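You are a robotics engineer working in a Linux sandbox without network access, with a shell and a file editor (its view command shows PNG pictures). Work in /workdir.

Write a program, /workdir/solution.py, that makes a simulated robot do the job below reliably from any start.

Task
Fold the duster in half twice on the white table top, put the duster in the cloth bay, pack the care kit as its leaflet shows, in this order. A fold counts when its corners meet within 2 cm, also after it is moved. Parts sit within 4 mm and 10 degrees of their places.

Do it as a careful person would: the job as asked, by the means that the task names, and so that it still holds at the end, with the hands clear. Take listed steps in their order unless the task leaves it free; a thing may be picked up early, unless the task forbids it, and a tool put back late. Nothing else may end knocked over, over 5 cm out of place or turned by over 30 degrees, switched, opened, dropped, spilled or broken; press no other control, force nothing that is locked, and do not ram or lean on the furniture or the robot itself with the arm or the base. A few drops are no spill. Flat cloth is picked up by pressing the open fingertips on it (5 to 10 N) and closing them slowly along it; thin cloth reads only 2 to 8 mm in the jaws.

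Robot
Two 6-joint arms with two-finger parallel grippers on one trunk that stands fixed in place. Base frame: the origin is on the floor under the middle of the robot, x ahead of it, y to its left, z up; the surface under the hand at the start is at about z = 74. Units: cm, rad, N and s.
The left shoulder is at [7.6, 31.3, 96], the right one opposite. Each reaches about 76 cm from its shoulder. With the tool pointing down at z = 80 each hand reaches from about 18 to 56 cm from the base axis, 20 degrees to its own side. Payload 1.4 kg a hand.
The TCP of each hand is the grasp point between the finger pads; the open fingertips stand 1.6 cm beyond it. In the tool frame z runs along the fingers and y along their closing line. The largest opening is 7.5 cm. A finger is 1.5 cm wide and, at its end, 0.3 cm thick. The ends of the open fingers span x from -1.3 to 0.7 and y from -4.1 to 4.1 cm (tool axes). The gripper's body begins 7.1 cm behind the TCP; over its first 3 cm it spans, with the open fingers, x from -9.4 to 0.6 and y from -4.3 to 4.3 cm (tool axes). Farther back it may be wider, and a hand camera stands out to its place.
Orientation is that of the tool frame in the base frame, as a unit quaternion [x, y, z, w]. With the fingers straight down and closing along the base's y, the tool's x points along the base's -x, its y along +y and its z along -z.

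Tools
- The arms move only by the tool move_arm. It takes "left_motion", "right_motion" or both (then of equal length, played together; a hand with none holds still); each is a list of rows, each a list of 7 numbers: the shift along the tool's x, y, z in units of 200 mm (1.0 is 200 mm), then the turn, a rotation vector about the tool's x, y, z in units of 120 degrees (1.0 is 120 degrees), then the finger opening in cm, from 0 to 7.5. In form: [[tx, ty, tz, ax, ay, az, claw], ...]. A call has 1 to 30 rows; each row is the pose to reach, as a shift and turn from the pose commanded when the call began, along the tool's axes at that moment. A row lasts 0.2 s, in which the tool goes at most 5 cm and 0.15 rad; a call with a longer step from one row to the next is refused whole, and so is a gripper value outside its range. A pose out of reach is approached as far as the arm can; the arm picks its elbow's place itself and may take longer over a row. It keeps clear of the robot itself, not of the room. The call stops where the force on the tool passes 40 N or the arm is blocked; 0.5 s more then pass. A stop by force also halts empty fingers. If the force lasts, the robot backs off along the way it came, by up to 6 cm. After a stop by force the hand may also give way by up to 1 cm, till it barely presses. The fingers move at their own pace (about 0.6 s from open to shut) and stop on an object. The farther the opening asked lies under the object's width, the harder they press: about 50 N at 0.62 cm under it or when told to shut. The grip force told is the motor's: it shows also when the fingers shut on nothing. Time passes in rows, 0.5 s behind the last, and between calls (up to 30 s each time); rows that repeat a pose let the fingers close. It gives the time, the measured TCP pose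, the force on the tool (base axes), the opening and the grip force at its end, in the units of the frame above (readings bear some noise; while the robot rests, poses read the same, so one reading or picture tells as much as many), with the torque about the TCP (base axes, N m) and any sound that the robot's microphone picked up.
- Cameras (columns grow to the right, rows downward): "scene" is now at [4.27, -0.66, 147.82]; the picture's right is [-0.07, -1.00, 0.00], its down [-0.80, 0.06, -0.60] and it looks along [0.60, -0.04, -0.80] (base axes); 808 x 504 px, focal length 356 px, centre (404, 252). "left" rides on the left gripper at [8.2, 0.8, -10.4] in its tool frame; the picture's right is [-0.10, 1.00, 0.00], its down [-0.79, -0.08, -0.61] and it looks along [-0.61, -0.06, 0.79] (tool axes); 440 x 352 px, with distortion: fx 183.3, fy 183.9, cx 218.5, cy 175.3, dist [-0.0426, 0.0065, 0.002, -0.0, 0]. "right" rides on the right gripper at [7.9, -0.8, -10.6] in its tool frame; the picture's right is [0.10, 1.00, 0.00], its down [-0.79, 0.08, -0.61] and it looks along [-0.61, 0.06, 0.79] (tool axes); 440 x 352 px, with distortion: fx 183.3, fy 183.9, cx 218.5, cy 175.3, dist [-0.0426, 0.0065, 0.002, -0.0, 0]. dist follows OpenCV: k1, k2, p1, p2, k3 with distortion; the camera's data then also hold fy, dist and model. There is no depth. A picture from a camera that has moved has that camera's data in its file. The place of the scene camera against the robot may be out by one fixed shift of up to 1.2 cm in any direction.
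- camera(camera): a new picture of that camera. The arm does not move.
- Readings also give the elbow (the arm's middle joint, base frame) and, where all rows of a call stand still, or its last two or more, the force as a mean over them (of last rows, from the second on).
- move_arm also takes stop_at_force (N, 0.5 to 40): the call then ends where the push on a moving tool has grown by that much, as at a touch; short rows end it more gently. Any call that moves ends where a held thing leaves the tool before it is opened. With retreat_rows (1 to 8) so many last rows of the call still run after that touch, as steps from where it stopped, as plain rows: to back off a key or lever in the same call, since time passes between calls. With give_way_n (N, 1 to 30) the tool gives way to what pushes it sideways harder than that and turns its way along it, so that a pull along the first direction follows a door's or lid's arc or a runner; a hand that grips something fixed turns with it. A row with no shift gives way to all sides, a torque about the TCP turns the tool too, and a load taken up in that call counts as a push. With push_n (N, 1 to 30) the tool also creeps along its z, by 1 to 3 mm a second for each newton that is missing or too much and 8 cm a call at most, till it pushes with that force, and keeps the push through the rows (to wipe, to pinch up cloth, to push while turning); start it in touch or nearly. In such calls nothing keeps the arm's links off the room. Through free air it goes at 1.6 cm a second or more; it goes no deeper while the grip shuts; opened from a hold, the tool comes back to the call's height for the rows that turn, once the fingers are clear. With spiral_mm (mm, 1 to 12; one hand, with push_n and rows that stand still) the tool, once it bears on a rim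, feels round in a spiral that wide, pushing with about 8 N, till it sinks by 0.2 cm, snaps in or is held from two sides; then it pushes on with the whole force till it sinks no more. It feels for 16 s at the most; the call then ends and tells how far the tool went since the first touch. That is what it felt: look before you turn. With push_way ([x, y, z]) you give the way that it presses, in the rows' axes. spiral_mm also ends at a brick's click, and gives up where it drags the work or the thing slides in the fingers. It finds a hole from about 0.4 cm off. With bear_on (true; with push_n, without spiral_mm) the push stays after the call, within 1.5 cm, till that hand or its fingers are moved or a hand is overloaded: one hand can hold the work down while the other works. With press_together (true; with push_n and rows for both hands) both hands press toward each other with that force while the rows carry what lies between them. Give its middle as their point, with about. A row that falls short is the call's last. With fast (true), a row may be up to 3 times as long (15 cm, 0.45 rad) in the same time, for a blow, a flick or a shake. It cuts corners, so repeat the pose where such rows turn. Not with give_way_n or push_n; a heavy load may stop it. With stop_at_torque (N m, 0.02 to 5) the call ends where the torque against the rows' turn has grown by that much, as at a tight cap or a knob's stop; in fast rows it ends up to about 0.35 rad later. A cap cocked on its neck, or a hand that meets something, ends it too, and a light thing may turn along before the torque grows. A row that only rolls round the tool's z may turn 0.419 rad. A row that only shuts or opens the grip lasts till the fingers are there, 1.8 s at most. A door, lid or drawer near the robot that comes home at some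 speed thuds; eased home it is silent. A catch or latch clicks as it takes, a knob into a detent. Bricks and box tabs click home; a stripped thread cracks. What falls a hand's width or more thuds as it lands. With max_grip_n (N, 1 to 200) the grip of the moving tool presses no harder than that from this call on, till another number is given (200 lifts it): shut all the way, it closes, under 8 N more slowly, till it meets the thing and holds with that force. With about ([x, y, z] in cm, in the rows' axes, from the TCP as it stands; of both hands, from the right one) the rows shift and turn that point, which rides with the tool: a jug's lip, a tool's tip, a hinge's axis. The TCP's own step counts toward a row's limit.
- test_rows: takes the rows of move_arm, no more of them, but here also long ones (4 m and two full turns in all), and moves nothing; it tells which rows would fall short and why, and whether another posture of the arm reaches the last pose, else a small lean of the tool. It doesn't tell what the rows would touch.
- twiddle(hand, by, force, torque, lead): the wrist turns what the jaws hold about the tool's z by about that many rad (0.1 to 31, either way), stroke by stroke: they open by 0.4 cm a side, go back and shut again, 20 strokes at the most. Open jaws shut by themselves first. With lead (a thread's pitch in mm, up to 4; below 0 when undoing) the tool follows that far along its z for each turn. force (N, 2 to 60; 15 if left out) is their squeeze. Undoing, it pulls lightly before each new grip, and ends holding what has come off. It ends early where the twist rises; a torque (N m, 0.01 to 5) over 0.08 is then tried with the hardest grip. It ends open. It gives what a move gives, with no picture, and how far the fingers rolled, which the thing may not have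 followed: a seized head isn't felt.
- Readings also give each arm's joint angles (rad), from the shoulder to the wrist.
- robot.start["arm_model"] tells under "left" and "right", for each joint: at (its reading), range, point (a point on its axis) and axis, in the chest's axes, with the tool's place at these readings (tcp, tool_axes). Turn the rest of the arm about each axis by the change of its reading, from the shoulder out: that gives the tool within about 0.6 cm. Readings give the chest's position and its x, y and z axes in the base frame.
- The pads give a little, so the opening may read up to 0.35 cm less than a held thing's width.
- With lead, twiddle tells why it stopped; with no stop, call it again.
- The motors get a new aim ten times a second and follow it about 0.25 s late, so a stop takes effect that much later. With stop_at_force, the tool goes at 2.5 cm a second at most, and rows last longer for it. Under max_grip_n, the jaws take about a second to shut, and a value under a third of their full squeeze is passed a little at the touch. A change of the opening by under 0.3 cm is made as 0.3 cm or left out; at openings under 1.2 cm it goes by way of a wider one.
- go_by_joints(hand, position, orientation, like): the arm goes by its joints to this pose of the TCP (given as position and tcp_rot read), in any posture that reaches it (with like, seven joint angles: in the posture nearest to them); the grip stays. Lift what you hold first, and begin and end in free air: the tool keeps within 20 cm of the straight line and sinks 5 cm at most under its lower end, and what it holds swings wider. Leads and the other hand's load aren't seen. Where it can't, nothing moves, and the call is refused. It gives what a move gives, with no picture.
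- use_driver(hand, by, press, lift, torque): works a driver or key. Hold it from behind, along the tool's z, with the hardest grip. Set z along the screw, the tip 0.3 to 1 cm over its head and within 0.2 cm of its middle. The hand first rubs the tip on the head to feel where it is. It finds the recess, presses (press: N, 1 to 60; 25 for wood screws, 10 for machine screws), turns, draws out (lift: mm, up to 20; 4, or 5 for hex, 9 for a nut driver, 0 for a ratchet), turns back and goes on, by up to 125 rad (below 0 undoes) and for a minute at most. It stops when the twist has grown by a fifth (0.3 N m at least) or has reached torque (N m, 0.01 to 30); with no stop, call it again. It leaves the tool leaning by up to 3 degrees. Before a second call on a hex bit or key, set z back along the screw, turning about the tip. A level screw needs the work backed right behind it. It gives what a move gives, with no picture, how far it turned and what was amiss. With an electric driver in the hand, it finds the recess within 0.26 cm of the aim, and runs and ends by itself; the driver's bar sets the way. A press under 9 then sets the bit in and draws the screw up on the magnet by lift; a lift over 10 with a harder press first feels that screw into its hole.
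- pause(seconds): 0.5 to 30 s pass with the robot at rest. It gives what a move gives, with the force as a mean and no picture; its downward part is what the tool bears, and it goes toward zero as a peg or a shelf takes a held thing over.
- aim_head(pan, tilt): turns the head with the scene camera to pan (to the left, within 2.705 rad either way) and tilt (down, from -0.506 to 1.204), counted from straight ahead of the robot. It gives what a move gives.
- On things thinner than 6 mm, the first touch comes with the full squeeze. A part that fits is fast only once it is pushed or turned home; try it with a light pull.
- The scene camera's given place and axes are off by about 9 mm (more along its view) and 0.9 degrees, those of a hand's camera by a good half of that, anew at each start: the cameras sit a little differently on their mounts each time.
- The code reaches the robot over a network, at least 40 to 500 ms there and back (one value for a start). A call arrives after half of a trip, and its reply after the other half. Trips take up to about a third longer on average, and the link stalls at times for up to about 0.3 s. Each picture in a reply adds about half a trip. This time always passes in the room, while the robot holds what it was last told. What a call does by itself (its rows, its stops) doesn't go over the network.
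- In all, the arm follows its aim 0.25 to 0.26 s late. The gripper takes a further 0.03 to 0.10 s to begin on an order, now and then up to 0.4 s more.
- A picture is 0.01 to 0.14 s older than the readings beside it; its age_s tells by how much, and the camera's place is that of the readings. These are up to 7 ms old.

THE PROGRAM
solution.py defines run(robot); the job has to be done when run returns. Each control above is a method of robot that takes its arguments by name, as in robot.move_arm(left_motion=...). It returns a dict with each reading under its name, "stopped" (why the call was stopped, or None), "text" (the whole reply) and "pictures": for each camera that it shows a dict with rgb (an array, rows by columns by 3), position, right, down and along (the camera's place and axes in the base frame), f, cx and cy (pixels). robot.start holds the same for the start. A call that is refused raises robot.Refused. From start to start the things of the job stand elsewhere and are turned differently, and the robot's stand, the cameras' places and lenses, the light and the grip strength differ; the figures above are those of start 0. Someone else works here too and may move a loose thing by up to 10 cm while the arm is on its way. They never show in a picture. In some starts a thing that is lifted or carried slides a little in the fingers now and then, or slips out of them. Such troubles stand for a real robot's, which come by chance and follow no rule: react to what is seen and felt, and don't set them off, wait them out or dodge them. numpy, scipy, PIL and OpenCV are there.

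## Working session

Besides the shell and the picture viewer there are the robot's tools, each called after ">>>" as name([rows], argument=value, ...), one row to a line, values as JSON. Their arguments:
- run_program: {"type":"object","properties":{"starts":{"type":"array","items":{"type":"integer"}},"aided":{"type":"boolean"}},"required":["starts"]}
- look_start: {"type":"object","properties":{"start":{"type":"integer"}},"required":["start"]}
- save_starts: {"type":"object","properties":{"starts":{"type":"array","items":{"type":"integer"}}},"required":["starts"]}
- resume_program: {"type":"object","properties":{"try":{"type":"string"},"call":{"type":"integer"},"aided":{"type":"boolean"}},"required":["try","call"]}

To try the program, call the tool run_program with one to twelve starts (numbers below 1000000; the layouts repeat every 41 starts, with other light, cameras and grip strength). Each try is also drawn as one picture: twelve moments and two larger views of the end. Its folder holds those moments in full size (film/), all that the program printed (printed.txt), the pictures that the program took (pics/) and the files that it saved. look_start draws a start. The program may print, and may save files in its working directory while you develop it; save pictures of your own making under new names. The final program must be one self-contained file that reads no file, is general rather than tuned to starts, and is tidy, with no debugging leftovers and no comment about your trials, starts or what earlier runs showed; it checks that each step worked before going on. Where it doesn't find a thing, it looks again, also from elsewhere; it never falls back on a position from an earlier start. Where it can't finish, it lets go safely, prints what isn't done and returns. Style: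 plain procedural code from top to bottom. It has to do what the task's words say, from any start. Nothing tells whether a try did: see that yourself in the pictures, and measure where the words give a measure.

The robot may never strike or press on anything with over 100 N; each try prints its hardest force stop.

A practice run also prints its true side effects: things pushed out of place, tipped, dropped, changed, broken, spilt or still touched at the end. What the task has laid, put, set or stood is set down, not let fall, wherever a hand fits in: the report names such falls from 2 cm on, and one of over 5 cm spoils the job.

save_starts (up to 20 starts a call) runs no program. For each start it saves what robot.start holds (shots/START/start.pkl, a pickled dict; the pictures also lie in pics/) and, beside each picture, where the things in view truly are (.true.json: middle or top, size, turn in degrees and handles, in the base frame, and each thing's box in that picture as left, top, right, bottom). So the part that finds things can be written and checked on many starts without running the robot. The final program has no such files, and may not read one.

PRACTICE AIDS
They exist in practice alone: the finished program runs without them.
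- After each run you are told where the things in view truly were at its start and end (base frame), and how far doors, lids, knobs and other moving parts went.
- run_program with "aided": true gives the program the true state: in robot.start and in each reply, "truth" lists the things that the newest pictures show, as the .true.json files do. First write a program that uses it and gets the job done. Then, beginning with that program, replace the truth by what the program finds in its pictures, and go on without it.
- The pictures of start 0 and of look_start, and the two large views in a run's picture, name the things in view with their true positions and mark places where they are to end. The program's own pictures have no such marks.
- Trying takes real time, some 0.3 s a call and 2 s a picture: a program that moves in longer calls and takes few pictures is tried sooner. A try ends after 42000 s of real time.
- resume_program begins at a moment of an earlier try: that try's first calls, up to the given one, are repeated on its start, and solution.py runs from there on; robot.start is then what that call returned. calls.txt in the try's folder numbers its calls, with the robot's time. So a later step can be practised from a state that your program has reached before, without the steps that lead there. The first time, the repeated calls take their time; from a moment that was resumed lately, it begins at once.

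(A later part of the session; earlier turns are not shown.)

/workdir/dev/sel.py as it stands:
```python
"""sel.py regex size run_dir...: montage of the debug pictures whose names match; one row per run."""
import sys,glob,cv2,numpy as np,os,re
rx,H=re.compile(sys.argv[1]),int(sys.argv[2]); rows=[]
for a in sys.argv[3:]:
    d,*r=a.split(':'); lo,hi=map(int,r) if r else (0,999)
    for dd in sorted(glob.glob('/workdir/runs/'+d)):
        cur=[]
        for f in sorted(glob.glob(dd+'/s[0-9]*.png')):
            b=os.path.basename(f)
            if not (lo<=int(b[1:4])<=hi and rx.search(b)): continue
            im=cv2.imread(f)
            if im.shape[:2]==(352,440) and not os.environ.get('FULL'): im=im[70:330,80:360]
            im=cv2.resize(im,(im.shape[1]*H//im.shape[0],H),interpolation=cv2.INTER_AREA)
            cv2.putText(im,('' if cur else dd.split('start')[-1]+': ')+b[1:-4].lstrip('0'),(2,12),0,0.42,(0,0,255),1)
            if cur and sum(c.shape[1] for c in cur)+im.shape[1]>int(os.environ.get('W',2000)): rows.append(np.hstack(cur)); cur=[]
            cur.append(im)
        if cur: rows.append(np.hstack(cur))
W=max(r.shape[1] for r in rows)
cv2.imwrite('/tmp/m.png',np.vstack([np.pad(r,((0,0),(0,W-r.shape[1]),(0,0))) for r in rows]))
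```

>>> resume_program(try="082_start7", call=430, aided=true)

```text
start 7: the program ran to its end; ended at 573 s after 95 calls; force stops 0; side effects: ck cloth is still touched; picture: runs/093_start7/film.png
truly, at the start (base frame, cm): duster middle [38.2, -7.2, 76.0], its own corners [[35.4, -12.6, 74.1], [43.7, -16.1, 74.1], [33.9, -11.5, 77.5], [33.6, 4.1, 74.1]], 21% lying open; white table top top [46.0, -7.0, 74.0], turned -90.0 degrees; cloth bay top [39.5, -39.5, 74.4], turned -90.0 degrees; worktop oil bottle middle [22.2, 23.3, 79.6], turned 63.0 degrees; green beeswax tin middle [23.9, 35.4, 76.3], turned 66.0 degrees; touch up pot middle [40.4, 30.3, 76.9], turned -177.0 degrees; cork block middle [49.1, 24.3, 77.7], turned 154.0 degrees; brown filler stick middle [41.5, 24.4, 77.0], turned 149.0 degrees; white filler stick middle [53.2, 8.3, 77.0], turned -5.0 degrees; black filler stick middle [36.1, 15.5, 77.0], turned 90.0 degrees; yellow filler stick middle [22.9, 12.4, 77.0], turned -117.0 degrees; care kit caddy middle [33.1, -39.5, 75.7], turned -90.0 degrees; care kit leaflet middle [66.0, -35.8, 87.3], turned -98.0 degrees
truly, at the end (base frame, cm): duster middle [43.0, -3.6, 76.0], its own corners [[30.4, -0.9, 74.2], [57.4, 0.6, 74.8], [57.0, 0.7, 74.7], [30.5, -0.9, 75.0]], 41% lying open; white table top top [46.0, -7.0, 74.0], turned -90.0 degrees; worktop oil bottle middle [35.8, 39.2, 79.6], turned 126.0 degrees; green beeswax tin middle [23.9, 35.4, 76.3], turned 66.0 degrees; touch up pot middle [40.4, 30.3, 76.9], turned -177.0 degrees; cork block middle [51.1, 28.6, 75.3], turned 156.0 degrees; brown filler stick middle [41.5, 24.4, 77.0], turned 149.0 degrees; white filler stick middle [45.7, 37.2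, 77.0], turned -79.0 degrees; black filler stick middle [27.8, 45.4, 77.0], turned 126.0 degrees; care kit caddy middle [36.4, -47.1, 75.7], turned -93.0 degrees; care kit leaflet middle [66.0, -35.8, 87.3], turned -98.0 degrees
```

```bash
cd /workdir/runs; grep -hE "REACH|STRIP|PLAY|pinch| h[0-9] |MARK" 093*/log.txt | grep -v top | sed 's/array//g' | cut -c1-220; grep -n pause 093*/calls.txt | tail -2; cd ../dev; FULL=1 W=1800 python3 sel.py 'T|_h' 330 093_start7
```

```text
 509.3 REACH 0.8 0.0 0 ['26:0.80X', '29:0.82X', '32:0.85ok', '35:0.88ok', '38:0.91ok', '41:0.94ok'] low 0.0 [-0.94  0.78  1.93 -0.11  0.62  0.81]
 509.3 REACH 0.8 0.0 -0.35 ['26:0.63X', '29:0.65X', '32:0.69ok', '35:0.75ok', '38:0.81ok', '41:0.88ok'] low 0.0 [-0.89  0.7   2.17 -0.45  0.38  1.17]
 509.3 REACH 0.8 0.3 0 ['26:0.55X', '29:0.58X', '32:0.63ok', '35:0.69ok', '38:0.76ok', '41:0.84ok'] low -0.1 [-0.86  0.68  2.22 -0.55  0.33  0.98]
 509.3 REACH 0.8 0.3 -0.35 ['26:0.37X', '29:0.42ok', '32:0.48ok', '35:0.55ok', '38:0.64ok', '41:0.73ok'] low -0.1 [-0.75  0.65  2.33 -0.67 -0.    1.29]
 509.3 REACH 0.8 0.6 0 ['26:0.30X', '29:0.35X', '32:0.41ok', '35:0.48ok', '38:0.57ok', '41:0.63ok'] low -0.3 [-0.72  0.68  2.4  -0.89 -0.03  1.09]
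 509.3 REACH 0.8 0.6 -0.35 ['26:0.23X', '29:0.30ok', '32:0.38ok', '35:0.47ok', '38:0.57ok', '41:0.66ok'] low -0.3 [-0.59  0.67  2.37 -0.79 -0.42  1.39]
 509.3 REACH 1.0 0.3 0 ['26:0.52X', '29:0.53X', '32:0.57X', '35:0.61ok', '38:0.62ok', '41:0.64ok'] low -0.1 [-0.92  0.78  2.31 -0.9   0.48  1.07]
 509.3 REACH 1.0 0.3 -0.35 ['26:0.25X', '29:0.24X', '32:0.27X', '35:0.31X', '38:0.37ok', '41:0.43ok'] low -0.1 [-0.79  0.76  2.44 -1.09  0.07  1.34]
 509.3 REACH 0.6 0.3 0 ['26:0.62ok', '29:0.67ok', '32:0.73ok', '35:0.80ok', '38:0.88ok', '41:0.98ok'] low -0.1 [-0.79  0.65  2.08 -0.23  0.18  0.93]
 509.3 REACH 0.6 0.3 -0.35 ['26:0.49X', '29:0.55ok', '32:0.63ok', '35:0.71ok', '38:0.80ok', '41:0.79ok'] low -0.1 [-0.72  0.62  2.15 -0.28 -0.08  1.27]
 535.4 STRIP (0.0 -0.2 0.1) (0.1 -0.5 0.1) (([48.47, -2.35]), -0.21811675486107074, 29.325098037719727, 14.724809646606445)
 536.8 MARK moved
 559.3    pinch right [34.07 -4.81] down [ 0.13 -0.02  0.05] got [0.74 0.22 0.09] gap 0.26 59.8 (0, ([ 3.1, 14. ]))
 568.4 h4 ([[31.3, 5.7, 74.3], [60.1, 0.5, 74.8], [59.7, 0.6, 74.7], [31.4, 5.4, 74.4]], 0.48, 79.6) [29.3, 0.4, 28.7, 0.3, 28.9, 29.1] 6.01 tip [34.25  7.52 77.76]
 570.3 h4 ([[31.1, 5.5, 74.4], [59.9, 0.5, 74.8], [59.5, 0.6, 74.7], [31.4, 5.1, 74.5]], 0.47, 79.5) [29.2, 0.4, 28.5, 0.5, 28.8, 28.9] 6.01 tip [34.17  7.61 77.55]
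 571.7 h7 ([[30.1, 3.0, 74.3], [58.8, 0.5, 74.8], [58.3, 0.6, 74.7], [30.5, 2.7, 74.5]], 0.44, 81.9) [28.8, 0.5, 27.9, 0.5, 28.3, 28.4] 6.01 tip [34.17  7.61 77.55]
 573.0 h9 ([[30.2, -0.6, 74.3], [57.4, 0.6, 74.8], [57.0, 0.7, 74.7], [30.4, -0.7, 75.1]], 0.41, 84.0) [27.2, 0.4, 26.6, 0.8, 26.8, 27.0] 6.01 tip [34.17  7.61 77.55]
430:430 509.3 s pause
499:499 536.8 s pause
```

View /tmp/m.png

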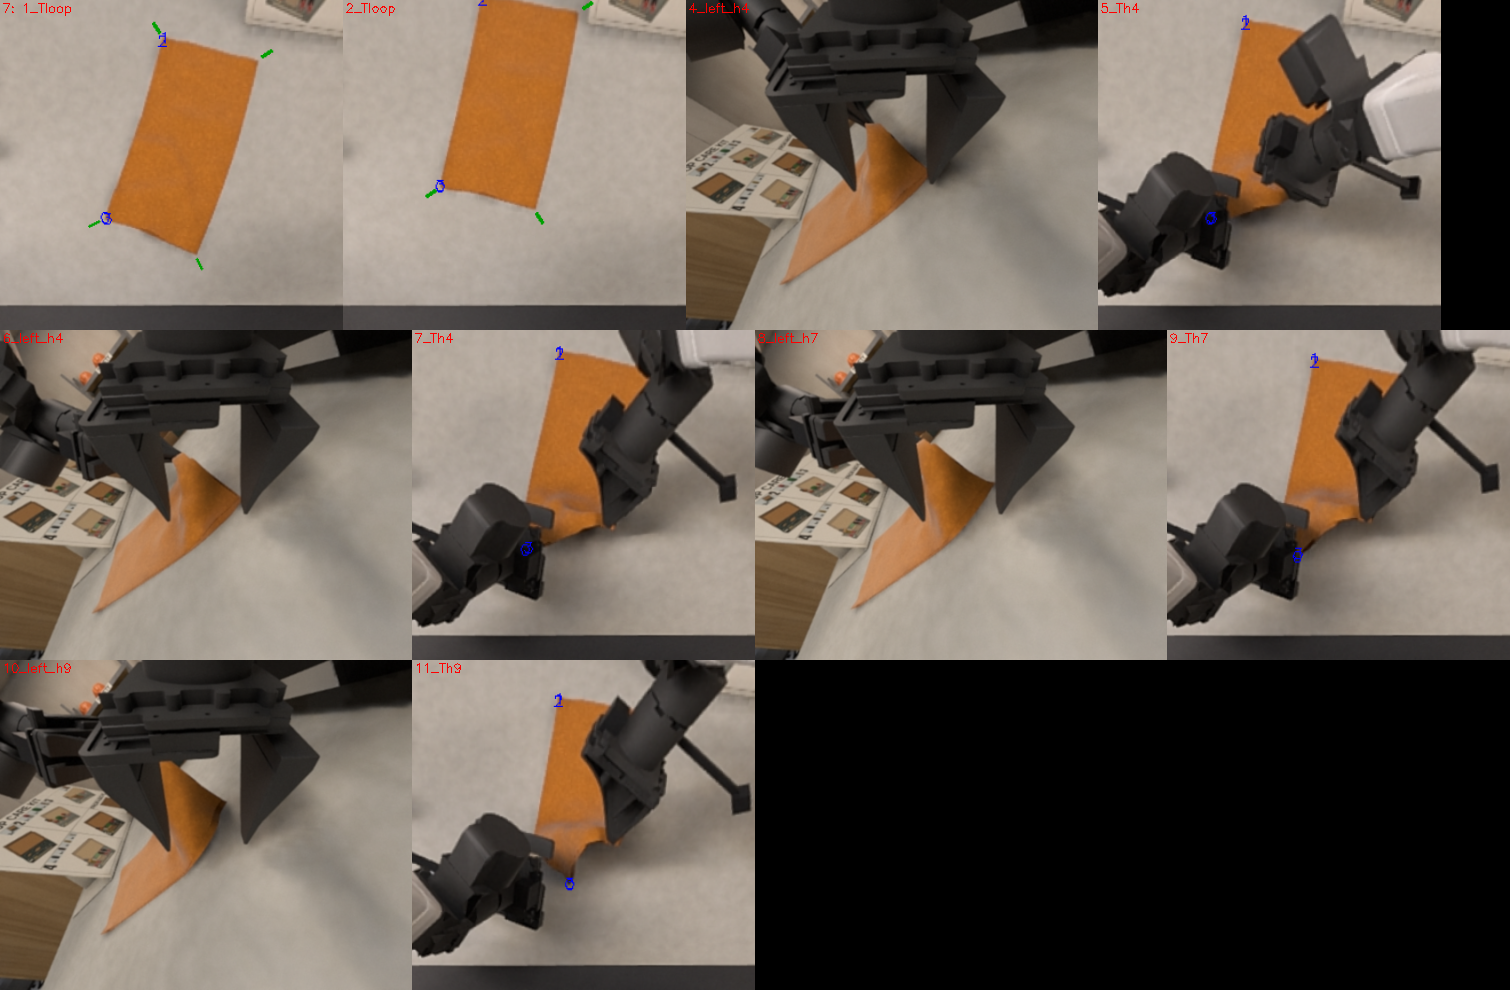

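```bash
cd /workdir/dev; ls; wc -l a_core.py b_cal.py c_see.py d_parts.py e_cloth.py m0.py l0.py n3.py e9.py dbg2.py dbg3.py; cat e_cloth.py
```

```text
a_core.py
a_core_v7.py
b_cal.py
c_see.py
cl0.py
cl1.py
cl2.py
core0.py
core1.py
crop.py
d_parts.py
dbg0.py
dbg1.py
dbg2.py
dbg3.py
dz.py
e1.py
e10.py
e11.py
e2.py
e3.py
e4.py
e5.py
e6.py
e7.py
e8.py
e9.py
e_cloth.py
e_cloth_old.py
e_cloth_v2.py
e_cloth_v3.py
e_cloth_v4.py
e_cloth_v5.py
e_cloth_v6.py
e_cloth_v7.py
e_cloth_v8.py
e_cloth_v9.py
ed.py
f1.py
f2.py
g0.py
g1.py
g2.py
g3.py
g4.py
g5.py
h0.py
h1.py
h2.py
h3.py
h4.py
i0.py
j0.py
j1.py
j2.py
j3.py
j4.py
j5.py
j6.py
j7.py
j8.py
j9.py
k1.py
k10.py
k11.py
k12.py
k2.py
k3.py
k4.py
k5.py
k6.py
k7.py
k8.py
k9.py
l0.py
l1.py
last.sh
lg.sh
m0.py
m1.py
m16.py
m2.py
m3.py
mk.sh
mm.py
mock.py
multi.py
n1.py
n2.py
n3.py
p1.py
p10.py
p11.py
p12.py
p2.py
p3.py
p4.py
p5.py
p6.py
p7.py
p8.py
p9.py
q0.py
q1.py
q2.py
s2.py
s3.py
sel.py
show.py
st.py
sum.sh
t10.py
t2.py
t3.py
t4.py
t5.py
t6.py
t7.py
t8.py
t9.py
t_ik.py
tops.py
vis0.py
zoom.py
zz.py
   399 a_core.py
   155 b_cal.py
   304 c_see.py
   668 d_parts.py
   843 e_cloth.py
    43 m0.py
    13 l0.py
    41 n3.py
    29 e9.py
    44 dbg2.py
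    83 dbg3.py
  2622 total


# ---------------------------------------------------------------- seeing the duster

CLOTH = 28.8
CLOTH_Z = TABLE_Z + 0.15
SPACING = 0.25


def cloth_mask(view, pale=False):
    """Which pixels show the orange duster. Seen at a flat angle it is pale; against the caddy's card it must not be."""
    view = leaving_out(view, [placed(PARTS[name]["edges"][0], pose) for name, pose in S["parts"].items()])
    caddy = np.vstack([placed(CADDY["edges"][0] * [1, 1, up], S["caddy"]) for up in (0, 1)])
    off_caddy = leaving_out(view, [caddy])["free"] > 0
    red, yellow, _ = np.moveaxis(cv2.GaussianBlur(view["tones"], (0, 0), 0.6), -1, 0)
    core = (red > 0.26) & (red < 0.72) & (yellow > np.where(off_caddy, 0.3 if pale else 0.52, 0.6))
    core = cv2.dilate(cv2.morphologyEx(np.uint8(core), cv2.MORPH_OPEN, np.ones((2, 2))), np.ones((5, 5)))
    return core * (red + yellow > np.where(off_caddy, 0.45 if pale else 0.55, 0.9)) * view["free"]


def cloth_outline(view, middle, reach, z=CLOTH_Z):
    """The duster's outline on the level z within reach of middle, anticlockwise in even steps; or None."""
    steps = np.arange(-reach, reach, 0.125)
    places = np.stack(np.broadcast_arrays(middle[0] + steps, middle[1] + steps[:, None], z), -1)
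    on_table = (np.abs(places[..., :2] - S["table"]) < TABLE_HALF + 2).all(-1)
    covered = sample(np.float32(cloth_mask(view)), project(view, places), 0) * on_table
    contours = cv2.findContours(np.uint8(cv2.GaussianBlur(covered, (0, 0), 1.0) > 0.45), cv2.RETR_EXTERNAL,
                                cv2.CHAIN_APPROX_NONE)[0]
    largest = max(contours, key=cv2.contourArea, default=None)
    if largest is None or cv2.contourArea(largest) < 12 * 64:
        return None
    points = places[largest[:, 0, 1], largest[:, 0, 0], :2]
    points = points if cv2.contourArea(largest, oriented=True) > 0 else points[::-1]
    points = sum(np.roll(points, shift, 0) for shift in (-1, 0, 1)) / 3
    way = np.append(0, np.cumsum(np.linalg.norm(np.diff(points, axis=0), axis=1)))
    return np.stack([np.interp(np.arange(0, way[-1], SPACING), way, column) for column in points.T], 1)


def area_of(outline):
    return cv2.contourArea(np.float32(outline))


def see_cloth(tag=""):
    """The duster's outline from the head; if it does not show there, from the hands that are free."""
    view = look("scene")
    outline = cloth_outline(view, S["zone"] + [14, 0], 45)
    top(tag, view, outline)  # DEV
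    for hand in SIDE:
        if outline is None and not any(map(has_cloth, SIDE)):
            views = overviews(at(S["zone"] + [8, 20 * SIDE[hand]], TABLE_Z), hand)
            outlines = [cloth_outline(view, S["zone"] + [14, 0], 45) for view in views]
            outline = max((one for one in outlines if one is not None), key=area_of, default=None)
    if outline is None:
        raise Failed("the duster is not to be found")
    return outline


def line_of(points):
    """The line through these points: a point on it, its direction, and their mean distance from it."""
    _, sizes, axes = np.linalg.svd(points - points.mean(0), full_matrices=False)
    return points.mean(0), axes[0] * np.sign(axes[0] @ (points[-1] - points[0])), sizes[1] / math.sqrt(len(points))


def leg_of(outline, corner, way, first, last):
    """The outline between two distances from a corner, anticlockwise (way 1) or clockwise."""
    return outline[(corner["index"] + int(way) * np.arange(round(first / SPACING), round(last / SPACING))) % len(outline)]


def corner_at(outline, index, first, last):
    """The corner at this point of the outline, judged by its legs between two distances from there: its tip, the way
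    into the cloth, and a flaw below 1 if it is square. Legs that begin farther off pass over a dog-ear."""
    corner = {"index": index, "tip": outline[index], "legs": last}
    (a, along_a, rough_a), (b, along_b, rough_b) = (line_of(leg_of(outline, corner, way, first, last)) for way in (1, -1))
    angle = wrap(angle_of(along_b) - angle_of(along_a))
    corner["inward"] = heading(angle_of(along_a) + angle % (2 * math.pi) / 2)
    if not 0.6 < angle < 2.5:
        return dict(corner, flaw=9.0)
    crossing = a + along_a * np.linalg.solve(np.column_stack([along_a, -along_b]), b - a)[0]
    blunt = max(0.0, norm(crossing - corner["tip"]) - first + 0.55)
    flaw = norm([(angle - math.pi / 2) / 0.5, max(rough_a, rough_b) / 0.25, blunt / 0.9, 0.6 * (first > 1)])
    return dict(corner, tip=corner["tip"] + (crossing - corner["tip"]) * (flaw < 1) * (1.0 if first > 1 else 0.5), flaw=flaw)


def corners_of(outline):
    """The corners at all points where the outline sticks out."""
    ahead, behind = np.roll(outline, -8, 0) - outline, outline - np.roll(outline, 8, 0)
    bend = np.arctan2(behind[:, 0] * ahead[:, 1] - behind[:, 1] * ahead[:, 0], (ahead * behind).sum(1))
    sharpest = np.max([np.roll(bend, shift) for shift in range(-7, 8)], 0)
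    return [min(corner_at(outline, i, 0.75, 4.75), corner_at(outline, i, 2.75, 7.0), key=lambda corner: corner["flaw"])
            for i in np.nonzero((bend == sharpest) & (bend > 0.6))[0]]


def corner_in(view, corner, reach, z=CLOTH_Z):
    """Fits a right angle to the duster in a close picture, within reach of this corner. Gives it, or None."""
    legs = corner.get("legs", 4.75)
    steps = np.arange(-reach - legs - 1.5, reach + legs + 1.5, 0.1)
    pixels = project(view, np.stack(np.broadcast_arrays(corner["tip"][0] + steps, corner["tip"][1] + steps[:, None], z), -1))
    free = sample(view["free"], pixels, 0)
    inside = cv2.GaussianBlur((2 * sample(np.float32(cloth_mask(view, True)), pixels, 0) - 1) * free, (0, 0), 2.0)
    shifts, best = grid((-reach, -reach), (reach, reach), 0.1), (0.55, None)
    lengths, depths = np.repeat(np.linspace(0.18, 0.95, 13) * legs, 6), np.tile(np.linspace(-0.75, 0.75, 6), 13)
    for turn in np.linspace(-8, 8, 13) / legs ** 2:
        a, b = (heading(angle_of(corner["inward"]) + turn + side * math.pi / 4) for side in (1, -1))
        probes = np.vstack([np.outer(lengths, a) + np.outer(depths, b), np.outer(lengths, b) + np.outer(depths, a)])
        scores = (sample(inside, (shifts[:, None] + probes - steps[0]) / 0.1) * np.tile(np.sign(depths), 2)).mean(1)
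        scores -= 0.02 * np.linalg.norm(shifts, axis=1) + 0.05 * abs(turn)
        if scores.max() > best[0]:
            shift = shifts[scores.argmax()]
            blunt = sample(inside, (shift + np.array([[0.45, 0.45], [0.8, 0.4], [0.4, 0.8]]) @ [a, b] - steps[0]) / 0.1).mean() < 0
            best = (scores.max(), dict(corner, tip=corner["tip"] + shift, inward=unit(a + b), blunt=blunt))
    found = best[1] or corner  # DEV
    keep(view, view["name"] + "_corner", [at(found["tip"] + 3 * k * heading(angle_of(found["inward"]) + s * math.pi / 4), z) for k in (0, 1) for s in (1, -1)])  # DEV
    print("corner", view["name"], "%.2f" % best[0], corner["tip"], found["tip"] - corner["tip"], "%.2f" % wrap(angle_of(found["inward"]) - angle_of(corner["inward"])), near_corner(found["tip"]), "BLUNT" * int(found.get("blunt", 0)))  # DEV
    return best[1]


def rectangle_of(outline):
    """The rectangle round an outline: its middle, its long side's heading (ahead or to the right), length and width."""
    middle, sizes, angle = cv2.minAreaRect(np.float32(outline))
    angle = wrap(math.radians(angle + 90 * (sizes[1] > sizes[0])) + math.pi / 4, math.pi) - math.pi / 4
    return np.array(middle), angle, max(sizes), min(sizes)


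def openness(outline):
    return area_of(outline) / CLOTH ** 2


# ---------------------------------------------------------------- holding the duster

# A scoop has one fingertip on the table this far outside an edge and the other on the cloth this far inside.
OUTSIDE, DEPTH = 1.2, 4.0
# The hands face each other over the edge that they hold, this far in from the corners of one layer, or of several.
INSET, SAFE_INSET = 1.4, 2.1
# Held by a hem, the duster hangs this long. One layer reads less than TWO_LAYERS between the fingers.
HANGS, TWO_LAYERS = 25.8, 0.26
# Laying an end down, the fingers trail by this angle and stop this far short of its place.
TRAIL, HELD = 0.65, 2.6
# The hands keep an edge taut by drawing this much apart.
TAUT = 0.6


class LostHold(Exception):
    """The duster is not in the fingers as it should be."""


def has_cloth(hand):
    return S["grip"][hand] < 0.5 and gap(hand) > max(0.07, S["grip"][hand] + 0.03)


def tip_of(hand):
    return placed(TIP, S["pose"][hand])


def between_hands():
    return (tip_of("left") - tip_of("right"))[:2]


def holding(hand, spot, height, R, towards=None):
    """The pose with the fingertips at this height over spot, leaning outwards as far as the reach needs."""
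    tip = at(spot, S["felt table"][hand] + height)
    axis = at(left_of(heading(bearing(hand, spot)) if towards is None else towards), 0)
    for lean in np.arange(0, 1.2, 0.025):
        leant = rot(-lean * axis) @ R
        if margin(hand, tip - leant @ TIP, leant, slice(1, 4)) > 0.1:
            break
    return tip - leant @ TIP, leant


def pitch_for(span):
    """How far two hands that face each other lean apart, with their fingertips this far from each other."""
    return max(0.22, 1.12 - 0.045 * span)


def facing(end, ahead, span, stations):
    """The ways of both hands, facing each other across a line that runs ahead to end, through stations: how far
    short of that end, how high, and how much the fingers trail."""
    along = left_of(ahead)
    return {hand: [holding(hand, end + side * span / 2 * along - short * ahead, height,
                           rot(at(along * sum(trail), 0)) @ tool(angle_of(-side * along), pitch_for(span)), ahead)
                   for short, height, *trail in stations] for hand, side in SIDE.items()}


def abreast(stations, span):
    """The same over the zone, through stations (how far from its near end, how high)."""
    return facing(S["zone"], heading(0), span, [(-x, height) for x, height in stations])


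def in_caddy_frame(spots):
    return (spots - S["caddy"][0][:2]) @ S["caddy"][1][:2, :2]


def level_at(spot):
    """How high over the table the duster rests at this spot."""
    x, y = in_caddy_frame(spot)
    if abs(x) > CADDY_HALF[0] or abs(y) > CADDY_HALF[1]:
        return 0.0
    return FLOOR_Z if x > BAY_X - BAY_HALF else FOAM_Z


def cloth_obstacles():
    """What a hand has to keep off when it reaches for the duster, which may lie on the caddy or in its bay."""
    things = obstacles(("duster", "caddy", "bay"))
    pieces = [(-11, 0, 6.35, 11, FOAM_Z - 0.6)] + [(BAY_X + 10.8 * x, 10.8 * y, 0.5 + 10.5 * abs(y), 0.5 + 10.5 * abs(x), RIM_Z)
                                                   for x, y in ((1, 0), (-1, 0), (0, 1), (0, -1))]
    for k, (x, y, half_x, half_y, height) in enumerate(pieces):
        things[k] = (chain(S["caddy"], (np.array([x, y, 0]), np.eye(3))), np.array([half_x, half_y, height]), False)
    return things


def pinching(hand, spot, yaws, pitch):
    """The first pose with both fingertips on spot, closing across one of yaws and clear of everything; or None."""
    things = cloth_obstacles()
    for yaw in yaws:
        for lean in sorted(pitch + np.arange(-0.7, 0.6, 0.1), key=lambda lean: abs(lean - pitch - 0.01)):
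            R = tool(yaw, lean)
            pose = (at(spot, TABLE_Z + level_at(spot) + 0.7 * abs(math.sin(lean))) - R @ TIP, R)
            if -0.55 < lean < 0.75 and min(margin(hand, *raised(pose, up)) for up in (0, 5)) > 0.08 and \
                    clearance(placed(hand_points(5.5), raised(pose, 0.3)), things) > 0.6 and has_room(hand, pose):
                return pose
    return None


def hold_at(hand, spot, yaws, pitch, corner=None, inward=(0.0, 0.0)):
    """A plan for a pinch, or None if the hand cannot get there. The hand's camera will aim it by the corner, and the
    finger on the inward side will keep its place."""
    pose = pinching(hand, spot, yaws, pitch)
    return pose and {"pose": pose, "spot": spot, "yaws": np.array(yaws), "pitch": pitch, "corner": corner,
                     "inward": np.array(inward)}


def corner_hold(hand, corner, way, pitch, inset, top_only):
    """The plan for scooping up the edge that leaves a corner anticlockwise (way 1) or clockwise; or only its top layer."""
    along, inward = (heading(angle_of(corner["inward"]) + turn * way) for turn in (-math.pi / 4, math.pi / 4))
    spot = corner["tip"] + along * inset + inward * (3.1 if top_only else (DEPTH - OUTSIDE) / 2)
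    return hold_at(hand, spot, angle_of(along) + np.array([0, 0.25, -0.25]), pitch, corner, inward * (not top_only))


def fit_together(holds):
    """Whether both hands can take their holds, and the poses a little higher, without meeting each other."""
    if not all(holds.values()):
        return False
    poses = {hand: holds[hand]["pose"] for hand in SIDE}
    clouds = [placed(hand_points(5.5), pose) for pose in poses.values()]
    nearer = 0.5 * unit(poses["right"][0] - poses["left"][0]) - [0, 1.2, 0]
    ways = {hand: [(poses[hand][0] + nearer * side * inward + UP * up, poses[hand][1])
                   for inward, up in ((-6, 14), (1, 14), (1, 9), (1, 5), (1, 0.5))] for hand, side in SIDE.items()}
    return cKDTree(clouds[0]).query(clouds[1])[0].min() > 2.5 and accepted(ways)


def approach(goals):
    """Takes the empty hands over everything to these poses; one after the other if they meet on the way."""
    ways = {hand: way_over(hand, goal) for hand, goal in goals.items()}
    if not travel({hand: way[:1] * (max(map(len, ways.values())) - len(way)) + way for hand, way in ways.items()}):
        withdraw([hand for hand in SIDE if not has_cloth(hand)])
        if not all(go_over(hand, goal) for hand, goal in sorted(goals.items(), key=lambda pair: -pair[1][0][0])):
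            raise LostHold


def press(frames, force):
    """Runs the rows with the fingertips pressed on what lies under them."""
< truncated lines 400-705 >
...cond in corners:
            between, along = first["tip"] - second["tip"], (second["index"] - first["index"]) % len(outline) * SPACING
            length, flaws = norm(between), (flaw, min(second["flaw"], 1.5))
            if unit(between)[1] > 0.5 and length > 17:
                found.append((min(length, 28) - 4 * sum(flaws) - 0.3 * (first["tip"] + second["tip"] - 2 * middle)[0],
                              by_ends, (first, second)))
                if max(flaws) < 1.1 and 24.5 < length < CLOTH + 1.2 and 21 < along < length + 1.5 and openness(outline) > 0.45:
                    merit = 65 if length > CLOTH - 1.2 else 40
                    found.append((merit - sum(flaws), by_edge, ({"left": first, "right": second},)))
    for k in range(0, len(outline), 16):
        found.append((0.0, by_point, (outline[k - 4], left_of(unit(outline[k] - outline[k - 8])))))
    return found


def spread_more(outline, chance):
    """Makes the most promising step towards a duster that hangs by one hem; chance varies the choice."""
    def rank(way):
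        return chance * S["dice"].normal() - way[0] + 15 * (way[1] is not by_corner and way[1].__name__ == S["last step"])

    for _, step, arguments in sorted(ways_to_spread(outline), key=rank):
        if step(outline, *arguments):
            S["last step"] = step.__name__
            return
    raise Failed("the duster lies out of reach")


# ---------------------------------------------------------------- folding

# How far short of the far end, and how high, the hands pass as they lay half of the duster down and turn back over it.
FOLDING = [(10.5, 20), (15, 17.3), (18.3, 14.5), (16, 11), (13, 9.2), (9.5, 6.3, 0.3 * TRAIL)]


def end_corners(end, outward, width):
    """By hand, the corners of an end of this width as they should be."""
    along = left_of(outward) * np.sign(outward[0])
    return {hand: {"tip": end + side * width / 2 * along, "inward": unit(-outward - side * along)} for hand, side in SIDE.items()}


def far_corners(end, width, z):
    """By hand, the corners of the end that lies on the table, as the hands' cameras show them."""
    return {hand: corner_in(look(hand), corner, 4.0, z) for hand, corner in end_corners(end, heading(0), width).items()}


def slip_off(way, *hands):
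    """Lets go of what was laid down going this way: the upper fingers open, then the lower ones slide out."""
    start, frames = {hand: S["aim"][hand] for hand in hands}, []
    steps = [(opening, 0, 0) for opening in (0.7, 1.4, 2.0, 2.0)] + [(2.0, ahead, 0) for ahead in np.arange(0.7, 5.0, 0.7)]
    for opening, ahead, up in steps + [(2.0, 5.3, 1.0), (2.0, 5.3, 3.5)]:
        frames.append({})
        for hand, (p, R) in start.items():
            tip = placed(TIP, (p, R)) + R[:, 1] * np.sign(R[:2, 1] @ -way) * opening / 2 + at(way * ahead, up)
            frames[-1][hand] = (*holding(hand, tip[:2], tip[2] - S["felt table"][hand], R), opening)
    play(frames)


def lay_on(end, ahead, span, height):
    """Lays the end that the hands hold on the far end."""
    carry_cloth(facing(end, ahead, span, [(HELD + 3.5, height + 2.3, TRAIL), (HELD + 0.8, height + 0.5, TRAIL)]
                       + [(HELD, height, TRAIL)] * 2), 1.2)
    for hand in SIDE: watch(hand, "down"); print(S["pose"][hand][1][:, 2], "tip-end", ((tip_of(hand)[:2] - end) @ np.array([ahead, left_of(ahead)]).T), span / 2)  # DEV
    slip_off(ahead, *SIDE)


def rub(frames, force):
    """Sets the fingers down on the duster, runs the frames with them pressed on it, and lifts them."""
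    S["grip"].update({hand: frames[0][hand][2] for hand in SIDE})
    approach({hand: raised(frames[0][hand], 4.0) for hand in SIDE})
    if play(rows_through([{hand: (p + UP * up, R, opening) for hand, (p, R, opening) in frames[0].items()}
                          for up in (1.5, 0.3, 0.3)], 2.0)):
        press([{hand: (p - at(give_of(hand, (p, R)), 0) * min(k / 4, 1), R, opening) for hand, (p, R, opening) in frame.items()}
               for k, frame in enumerate(frames[:1] * 5 + frames + frames[-1:] * 2)], force)
    for hand in SIDE: st(hand, "rubbed"); print("   off", tip_of(hand) - placed(TIP, frames[-1][hand]))  # DEV
    travel({hand: [raised(S["aim"][hand], 3.0)] for hand in SIDE}, 2.0)


def smooth(hand, corner, way, aside):
    """One fingertip pins the duster down short of this corner, the other one sweeps this way out over it."""
    spot = corner - 6.3 * way + aside
    pose = pinching(hand, spot + way, [bearing(hand, spot) + wrap(angle_of(way) + math.pi / 2 - bearing(hand, spot), math.pi)], 0.1)
    if pose is None:
        return
    R = rot(at(-left_of(way) * S.get("bias", 0.06), 0)) @ pose[1]
    outwards = R[:, 1] * np.sign(R[:2, 1] @ way)
    p = at(spot, S["felt table"][hand] + 0.5) - R @ TIP
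    S["grip"][hand] = 0.6
    approach({hand: raised((p, R), 3.0)})
    if play(rows_through([{hand: (p + UP * up, R, 0.6)} for up in (1.2, 0.3, 0.3)], 2.0)):
        openings = [0.6] * 5 + list(np.arange(1.0, 7.6, 0.5)) + [OPEN] * 2
        press([{hand: (p - at(give_of(hand, (p, R)), 0) * min(k / 6, 0.6) + outwards * (opening - 0.6) / 2, R, float(opening))}
               for k, opening in enumerate(openings)], 3)
        st(hand, "smoothed"); print("   pin off", tip_of(hand) - outwards * 3.45 - placed(TIP, (p, R)))  # DEV
    travel({hand: [raised(S["aim"][hand], 4.0)]}, 2.0)
    watch(hand, "smoothed"); print("SMOOTHED", way, layers(S["ahead"]) if S["folds"] == 2 else strip_err(S["ahead"]))  # DEV


def first_fold(span):
    """With a hem in the hands: hangs the duster, lays its lower half down towards the robot and the hem on its far
    end. Tells whether that end came to lie flat; if not, the hands still hold the duster."""
    end = np.array([max(42.5, S["zone"][0] + 14.5), S["zone"][1]])
    for _ in range(3):
        carry_cloth(abreast(hanging_stations(end[0] + 8 - S["zone"][0]), span))
        carry_cloth(facing(end, heading(0), span, [(-8, HANGS + 0.8)] * 4 + [(1, HANGS - 0.9), (5, 23)] + FOLDING), 1.5)
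        far = far_corners(end, CLOTH, CLOTH_Z)
        between = all(corner and not corner["blunt"] for corner in far.values()) and far["left"]["tip"] - far["right"]["tip"]
        print("FAR", between, norm(between), tr())  # DEV
        if abs(norm(between) - CLOTH - 0.15) < 1.05:
            end, ahead = (far["left"]["tip"] + far["right"]["tip"]) / 2, -left_of(unit(between))
            lay_on(end, ahead, span, 1.1)
            S["folds"] = 1
            samples1(end, ahead)  # DEV
            return True
    return False


def unfold(outline):
    """Takes the top layer of a first fold that has gone wrong and lays the duster out again."""
    middle, angle, length, width = rectangle_of(outline)
    ahead = heading(angle + math.pi / 2)
    holds = edge_holds(end_corners(middle + ahead * width / 2, ahead, length), SAFE_INSET, True, -1)
    print("UNFOLD")  # DEV
    if fit_together(holds):
        take_up(holds)
        lay_out(CLOTH - 4.8, HANGS - 1)


def turn_strip(outline):
    """Presses both hands on the duster that is folded once and turns it on the table till it points ahead."""
    middle, first, _, _ = rectangle_of(outline)
    goal, frames = S["zone"] + [17, -1], []
    for share in np.linspace(0, 1, 20):
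        angle, centre = first * (1 - share), middle + share * (goal - middle)
        frames.append({hand: (*holding(hand, centre - side * 9 * heading(angle), 0.5, rot([-0.3 * side * math.cos(angle), 0, 0])
                                       @ tool(angle + 0.455 - 0.925 * side)), 0) for hand, side in SIDE.items()})
    rub(frames, 4)


def left_behind(hand, corner):
    """Whether the hand's camera still shows cloth on the table where this corner lay."""
    view, outward = look(hand), -heading(angle_of(corner["inward"]) + SIDE[hand] * math.pi / 4)
    steps = grid((-0.5, 1.0), (1.5, 4.0), 0.5)
    spots = corner["tip"] + steps @ [outward, left_of(outward) * SIDE[hand]]
    pixels = project(view, np.column_stack([spots, np.full(len(spots), CLOTH_Z)]))
    covered = sample(np.float32(cloth_mask(view, True)), pixels, 0).sum() / (sample(view["free"], pixels, 0).sum() + 1)
    S["far"] = (corner["tip"], outward); sample_view(view, "got" + hand, heading(0)); print("BEHIND", hand, "%.2f" % covered)  # DEV
    return covered > 0.3


def second_fold(outline):
    """Folds the strip into a square: scoops up its near end, draws the strip into reach, and lays that end on the far
    one by the hands' cameras."""
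    middle, angle, length, width = rectangle_of(outline)
    holds = edge_holds(end_corners(middle - heading(angle) * length / 2, -heading(angle), width), SAFE_INSET, False)
    if not all(holds.values()):
        raise LostHold
    holds = take_up(holds, layers=2)
    span, here = norm(between_hands()) + TAUT / 2, (tip_of("left") + tip_of("right"))[:2] / 2
    carry_cloth(facing(here, heading(angle), span, [(-3.5, 6)]), 2.0)
    if any([left_behind(hand, hold["corner"]) for hand, hold in holds.items()]):
        print("SCOOP", gap("left"), gap("right"), "missed", tr())  # DEV
        carry_cloth({hand: [raised(hold["pose"], up) for up in (2.5, 0.7)] for hand, hold in holds.items()}, 1.5)
        let_go(*SIDE, wide=5.0)
        raise LostHold
    print("SCOOP", gap("left"), gap("right"), norm(between_hands()), tr())  # DEV
    end = np.array([max(43.0, S["table"][0] - 18), S["zone"][1]])
    carry_cloth(facing(here, heading(angle), span, [(-4, 13)]), 2.0)
    carry_cloth(facing(end, heading(0), span, [(7, 21)] + FOLDING), 1.5)
    far = far_corners(end, width, CLOTH_Z + 0.2)
    print("far", far, layers(heading(0)))  # DEV
    if not all(far.values()):
        raise LostHold
    ahead = -left_of(unit(far["left"]["tip"] - far["right"]["tip"]))
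    end = far["left"]["tip"] - left_of(ahead) * (span / 2 + SAFE_INSET) + 0.4 * ahead
    lay_on(end, ahead, span, 1.3)
    S["folds"], S["open corner"] = 2, angle_of(ahead) + math.pi / 4
    samples2(end, ahead, width)  # DEV
    withdraw(["right"])
    mark("laid")  # DEV
    tip = far["left"]["tip"]
    smooth("left", tip, ahead, -1.5 * left_of(ahead))
    smooth("left", tip, left_of(ahead), -1.5 * ahead)
    smooth("left", tip, heading(S["open corner"]), 0.0)


# ---------------------------------------------------------------- putting the duster in the bay

def diagonal_of(outline):
    """The middle of the folded duster, and the way from there to its open corner."""
    middle, angle, length, width = rectangle_of(outline)
    S["open corner"] += wrap(angle + math.pi / 4 - S["open corner"], math.pi / 2)
    out = heading(S["open corner"])
    return middle, out * (width + length) / math.sqrt(8)


def stow(outline):
    """Scoops up the corner where both creases meet, which holds all layers alike, and tows the duster into the bay."""
    middle, diagonal = diagonal_of(outline)
    inward, depth = unit(diagonal), 5.0
    hold = hold_at("right", middle - diagonal + inward * (depth - OUTSIDE) / 2,
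                   angle_of(inward) - math.pi / 2 + np.array([0, 0.2, -0.2, 0.4]), 0.1,
                   {"tip": middle - diagonal, "inward": inward}, inward)
    if hold is None:
        raise LostHold
    pose = take_up({"right": hold}, depth + OUTSIDE, 8, 4)["right"]["pose"]
    watch("right", "got"); print("GOT", layers(heading(S["open corner"] - math.pi / 4)))  # DEV
    here, bay = tip_of("right")[:2], placed(np.array([BAY_X, 0, 0]), S["caddy"])[:2]
    way = heading(angle_of(S["caddy"][1][:, 0]) - 0.87)
    swing = wrap(angle_of(way) - angle_of(-diagonal))
    approach = np.maximum(bay - 25 * way, [28, -math.inf])
    stations = [(here - 2 * unit(diagonal), 3, 0), (0.6 * here + 0.4 * approach, 3, 0.6), (approach, 3.5, 1)]
    stations += [(bay + way * gone, height, 1) for gone, height in ((-19, 6), (-14, 7), (-9, 6.5), (-1.5, 5.2))]
    carry_cloth({"right": [holding("right", spot, height, rot([0, 0, swing * share]) @ pose[1])
                           for spot, height, share in stations]}, 1.5)
    watch("right", "wall"); print("WALL", layers(heading(angle_of(-way) - math.pi / 4)))  # DEV
    carry_cloth({"right": [holding("right", bay + way * gone, height, rot([0, 0, swing]) @ pose[1])
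                           for gone, height in ((2, 3.2), (5.5, 1.6))]}, 1.2)
    R = S["aim"]["right"][1]
    play([{"right": (*holding("right", bay + way * (5.5 + opening / 2), 1.6, R), opening)} for opening in (0.6, 1.2, 1.8, 2.4, 3.0, 3.0)])
    travel({"right": [(S["aim"]["right"][0] - R[:, 2] * 5, R), raised(S["aim"]["right"], 8.0)]}, 2.0)
    S["folds"], S["open corner"] = 3, angle_of(-way)


def corner_view(hand, outline):
    """A close picture of the folded duster's open corner, from outside and above."""
    middle, diagonal = diagonal_of(outline)
    spot = middle + diagonal - 2.5 * unit(diagonal)
    S["grip"][hand] = OPEN
    yaw = bearing(hand, spot) + np.clip(wrap(angle_of(-diagonal) - bearing(hand, spot)), -1.85, 1.85)
    go_over(hand, holding(hand, spot, 3.0 + 4 * level_at(spot), tool(yaw, 0.0)))
    return look(hand)


def is_strip(outline):
    _, _, length, width = rectangle_of(outline)
    print("is_strip", width, length, area_of(outline) / (width * length))  # DEV
    return 13.9 < width < 15.7 and 28 < length < 31.5 and area_of(outline) > 0.9 * width * length


def is_square(outline):
    _, _, length, width = rectangle_of(outline)
    print("is_square", width, length, area_of(outline) / (width * length))  # DEV
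    return 13.5 < width and length < 16.3 and area_of(outline) > 0.84 * width * length


def is_in_bay(outline):
    return np.abs(in_caddy_frame(outline) - [BAY_X, 0]).max() < BAY_HALF + 0.6


# ---------------------------------------------------------------- the cloth's place

def choose_zone():
    """The middle of the near end of the patch of table on which the duster is spread."""
    x, y = S["table"]
    S["zone"] = np.array([max(25.0, x - 33), max(y + 1.5, -3.0)])
    S["felt table"] = {hand: TABLE_Z for hand in SIDE}


def in_zone(spots, extra=0.0):
    x, y = (spots - S["zone"]).T
    return (x < 40 + extra) & (y < 25 + extra)


def note_duster(outline):
    (x, y), sizes, angle = cv2.minAreaRect(np.float32(outline))
    S["duster"] = ((np.array([x, y, TABLE_Z]), rot([0, 0, math.radians(angle)])), np.append(sizes, 4.4) / 2, False)


def clear_zone():
    """Stands the parts that are in the duster's way farther to the left."""
    for _ in range(16):
        check_parts()
        extra = {name: 5.0 if name == "bottle" else PARTS[name]["size"][0] / 2 - 1 for name in S["parts"]}
        names = [name for name, pose in S["parts"].items() if in_zone(pose[0][:2], extra[name])]
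        names.sort(key=lambda name: (name != "bottle", norm(S["parts"][name][0][:2] - BASE["left"][:2])))
        if not any(shift_part("left", name, S["zone"] + [8, 40], lambda spots: ~in_zone(spots, extra[name] + 1.5))
                   for name in names):
            print("zone left with", names)  # DEV
            break
        park("left")
```

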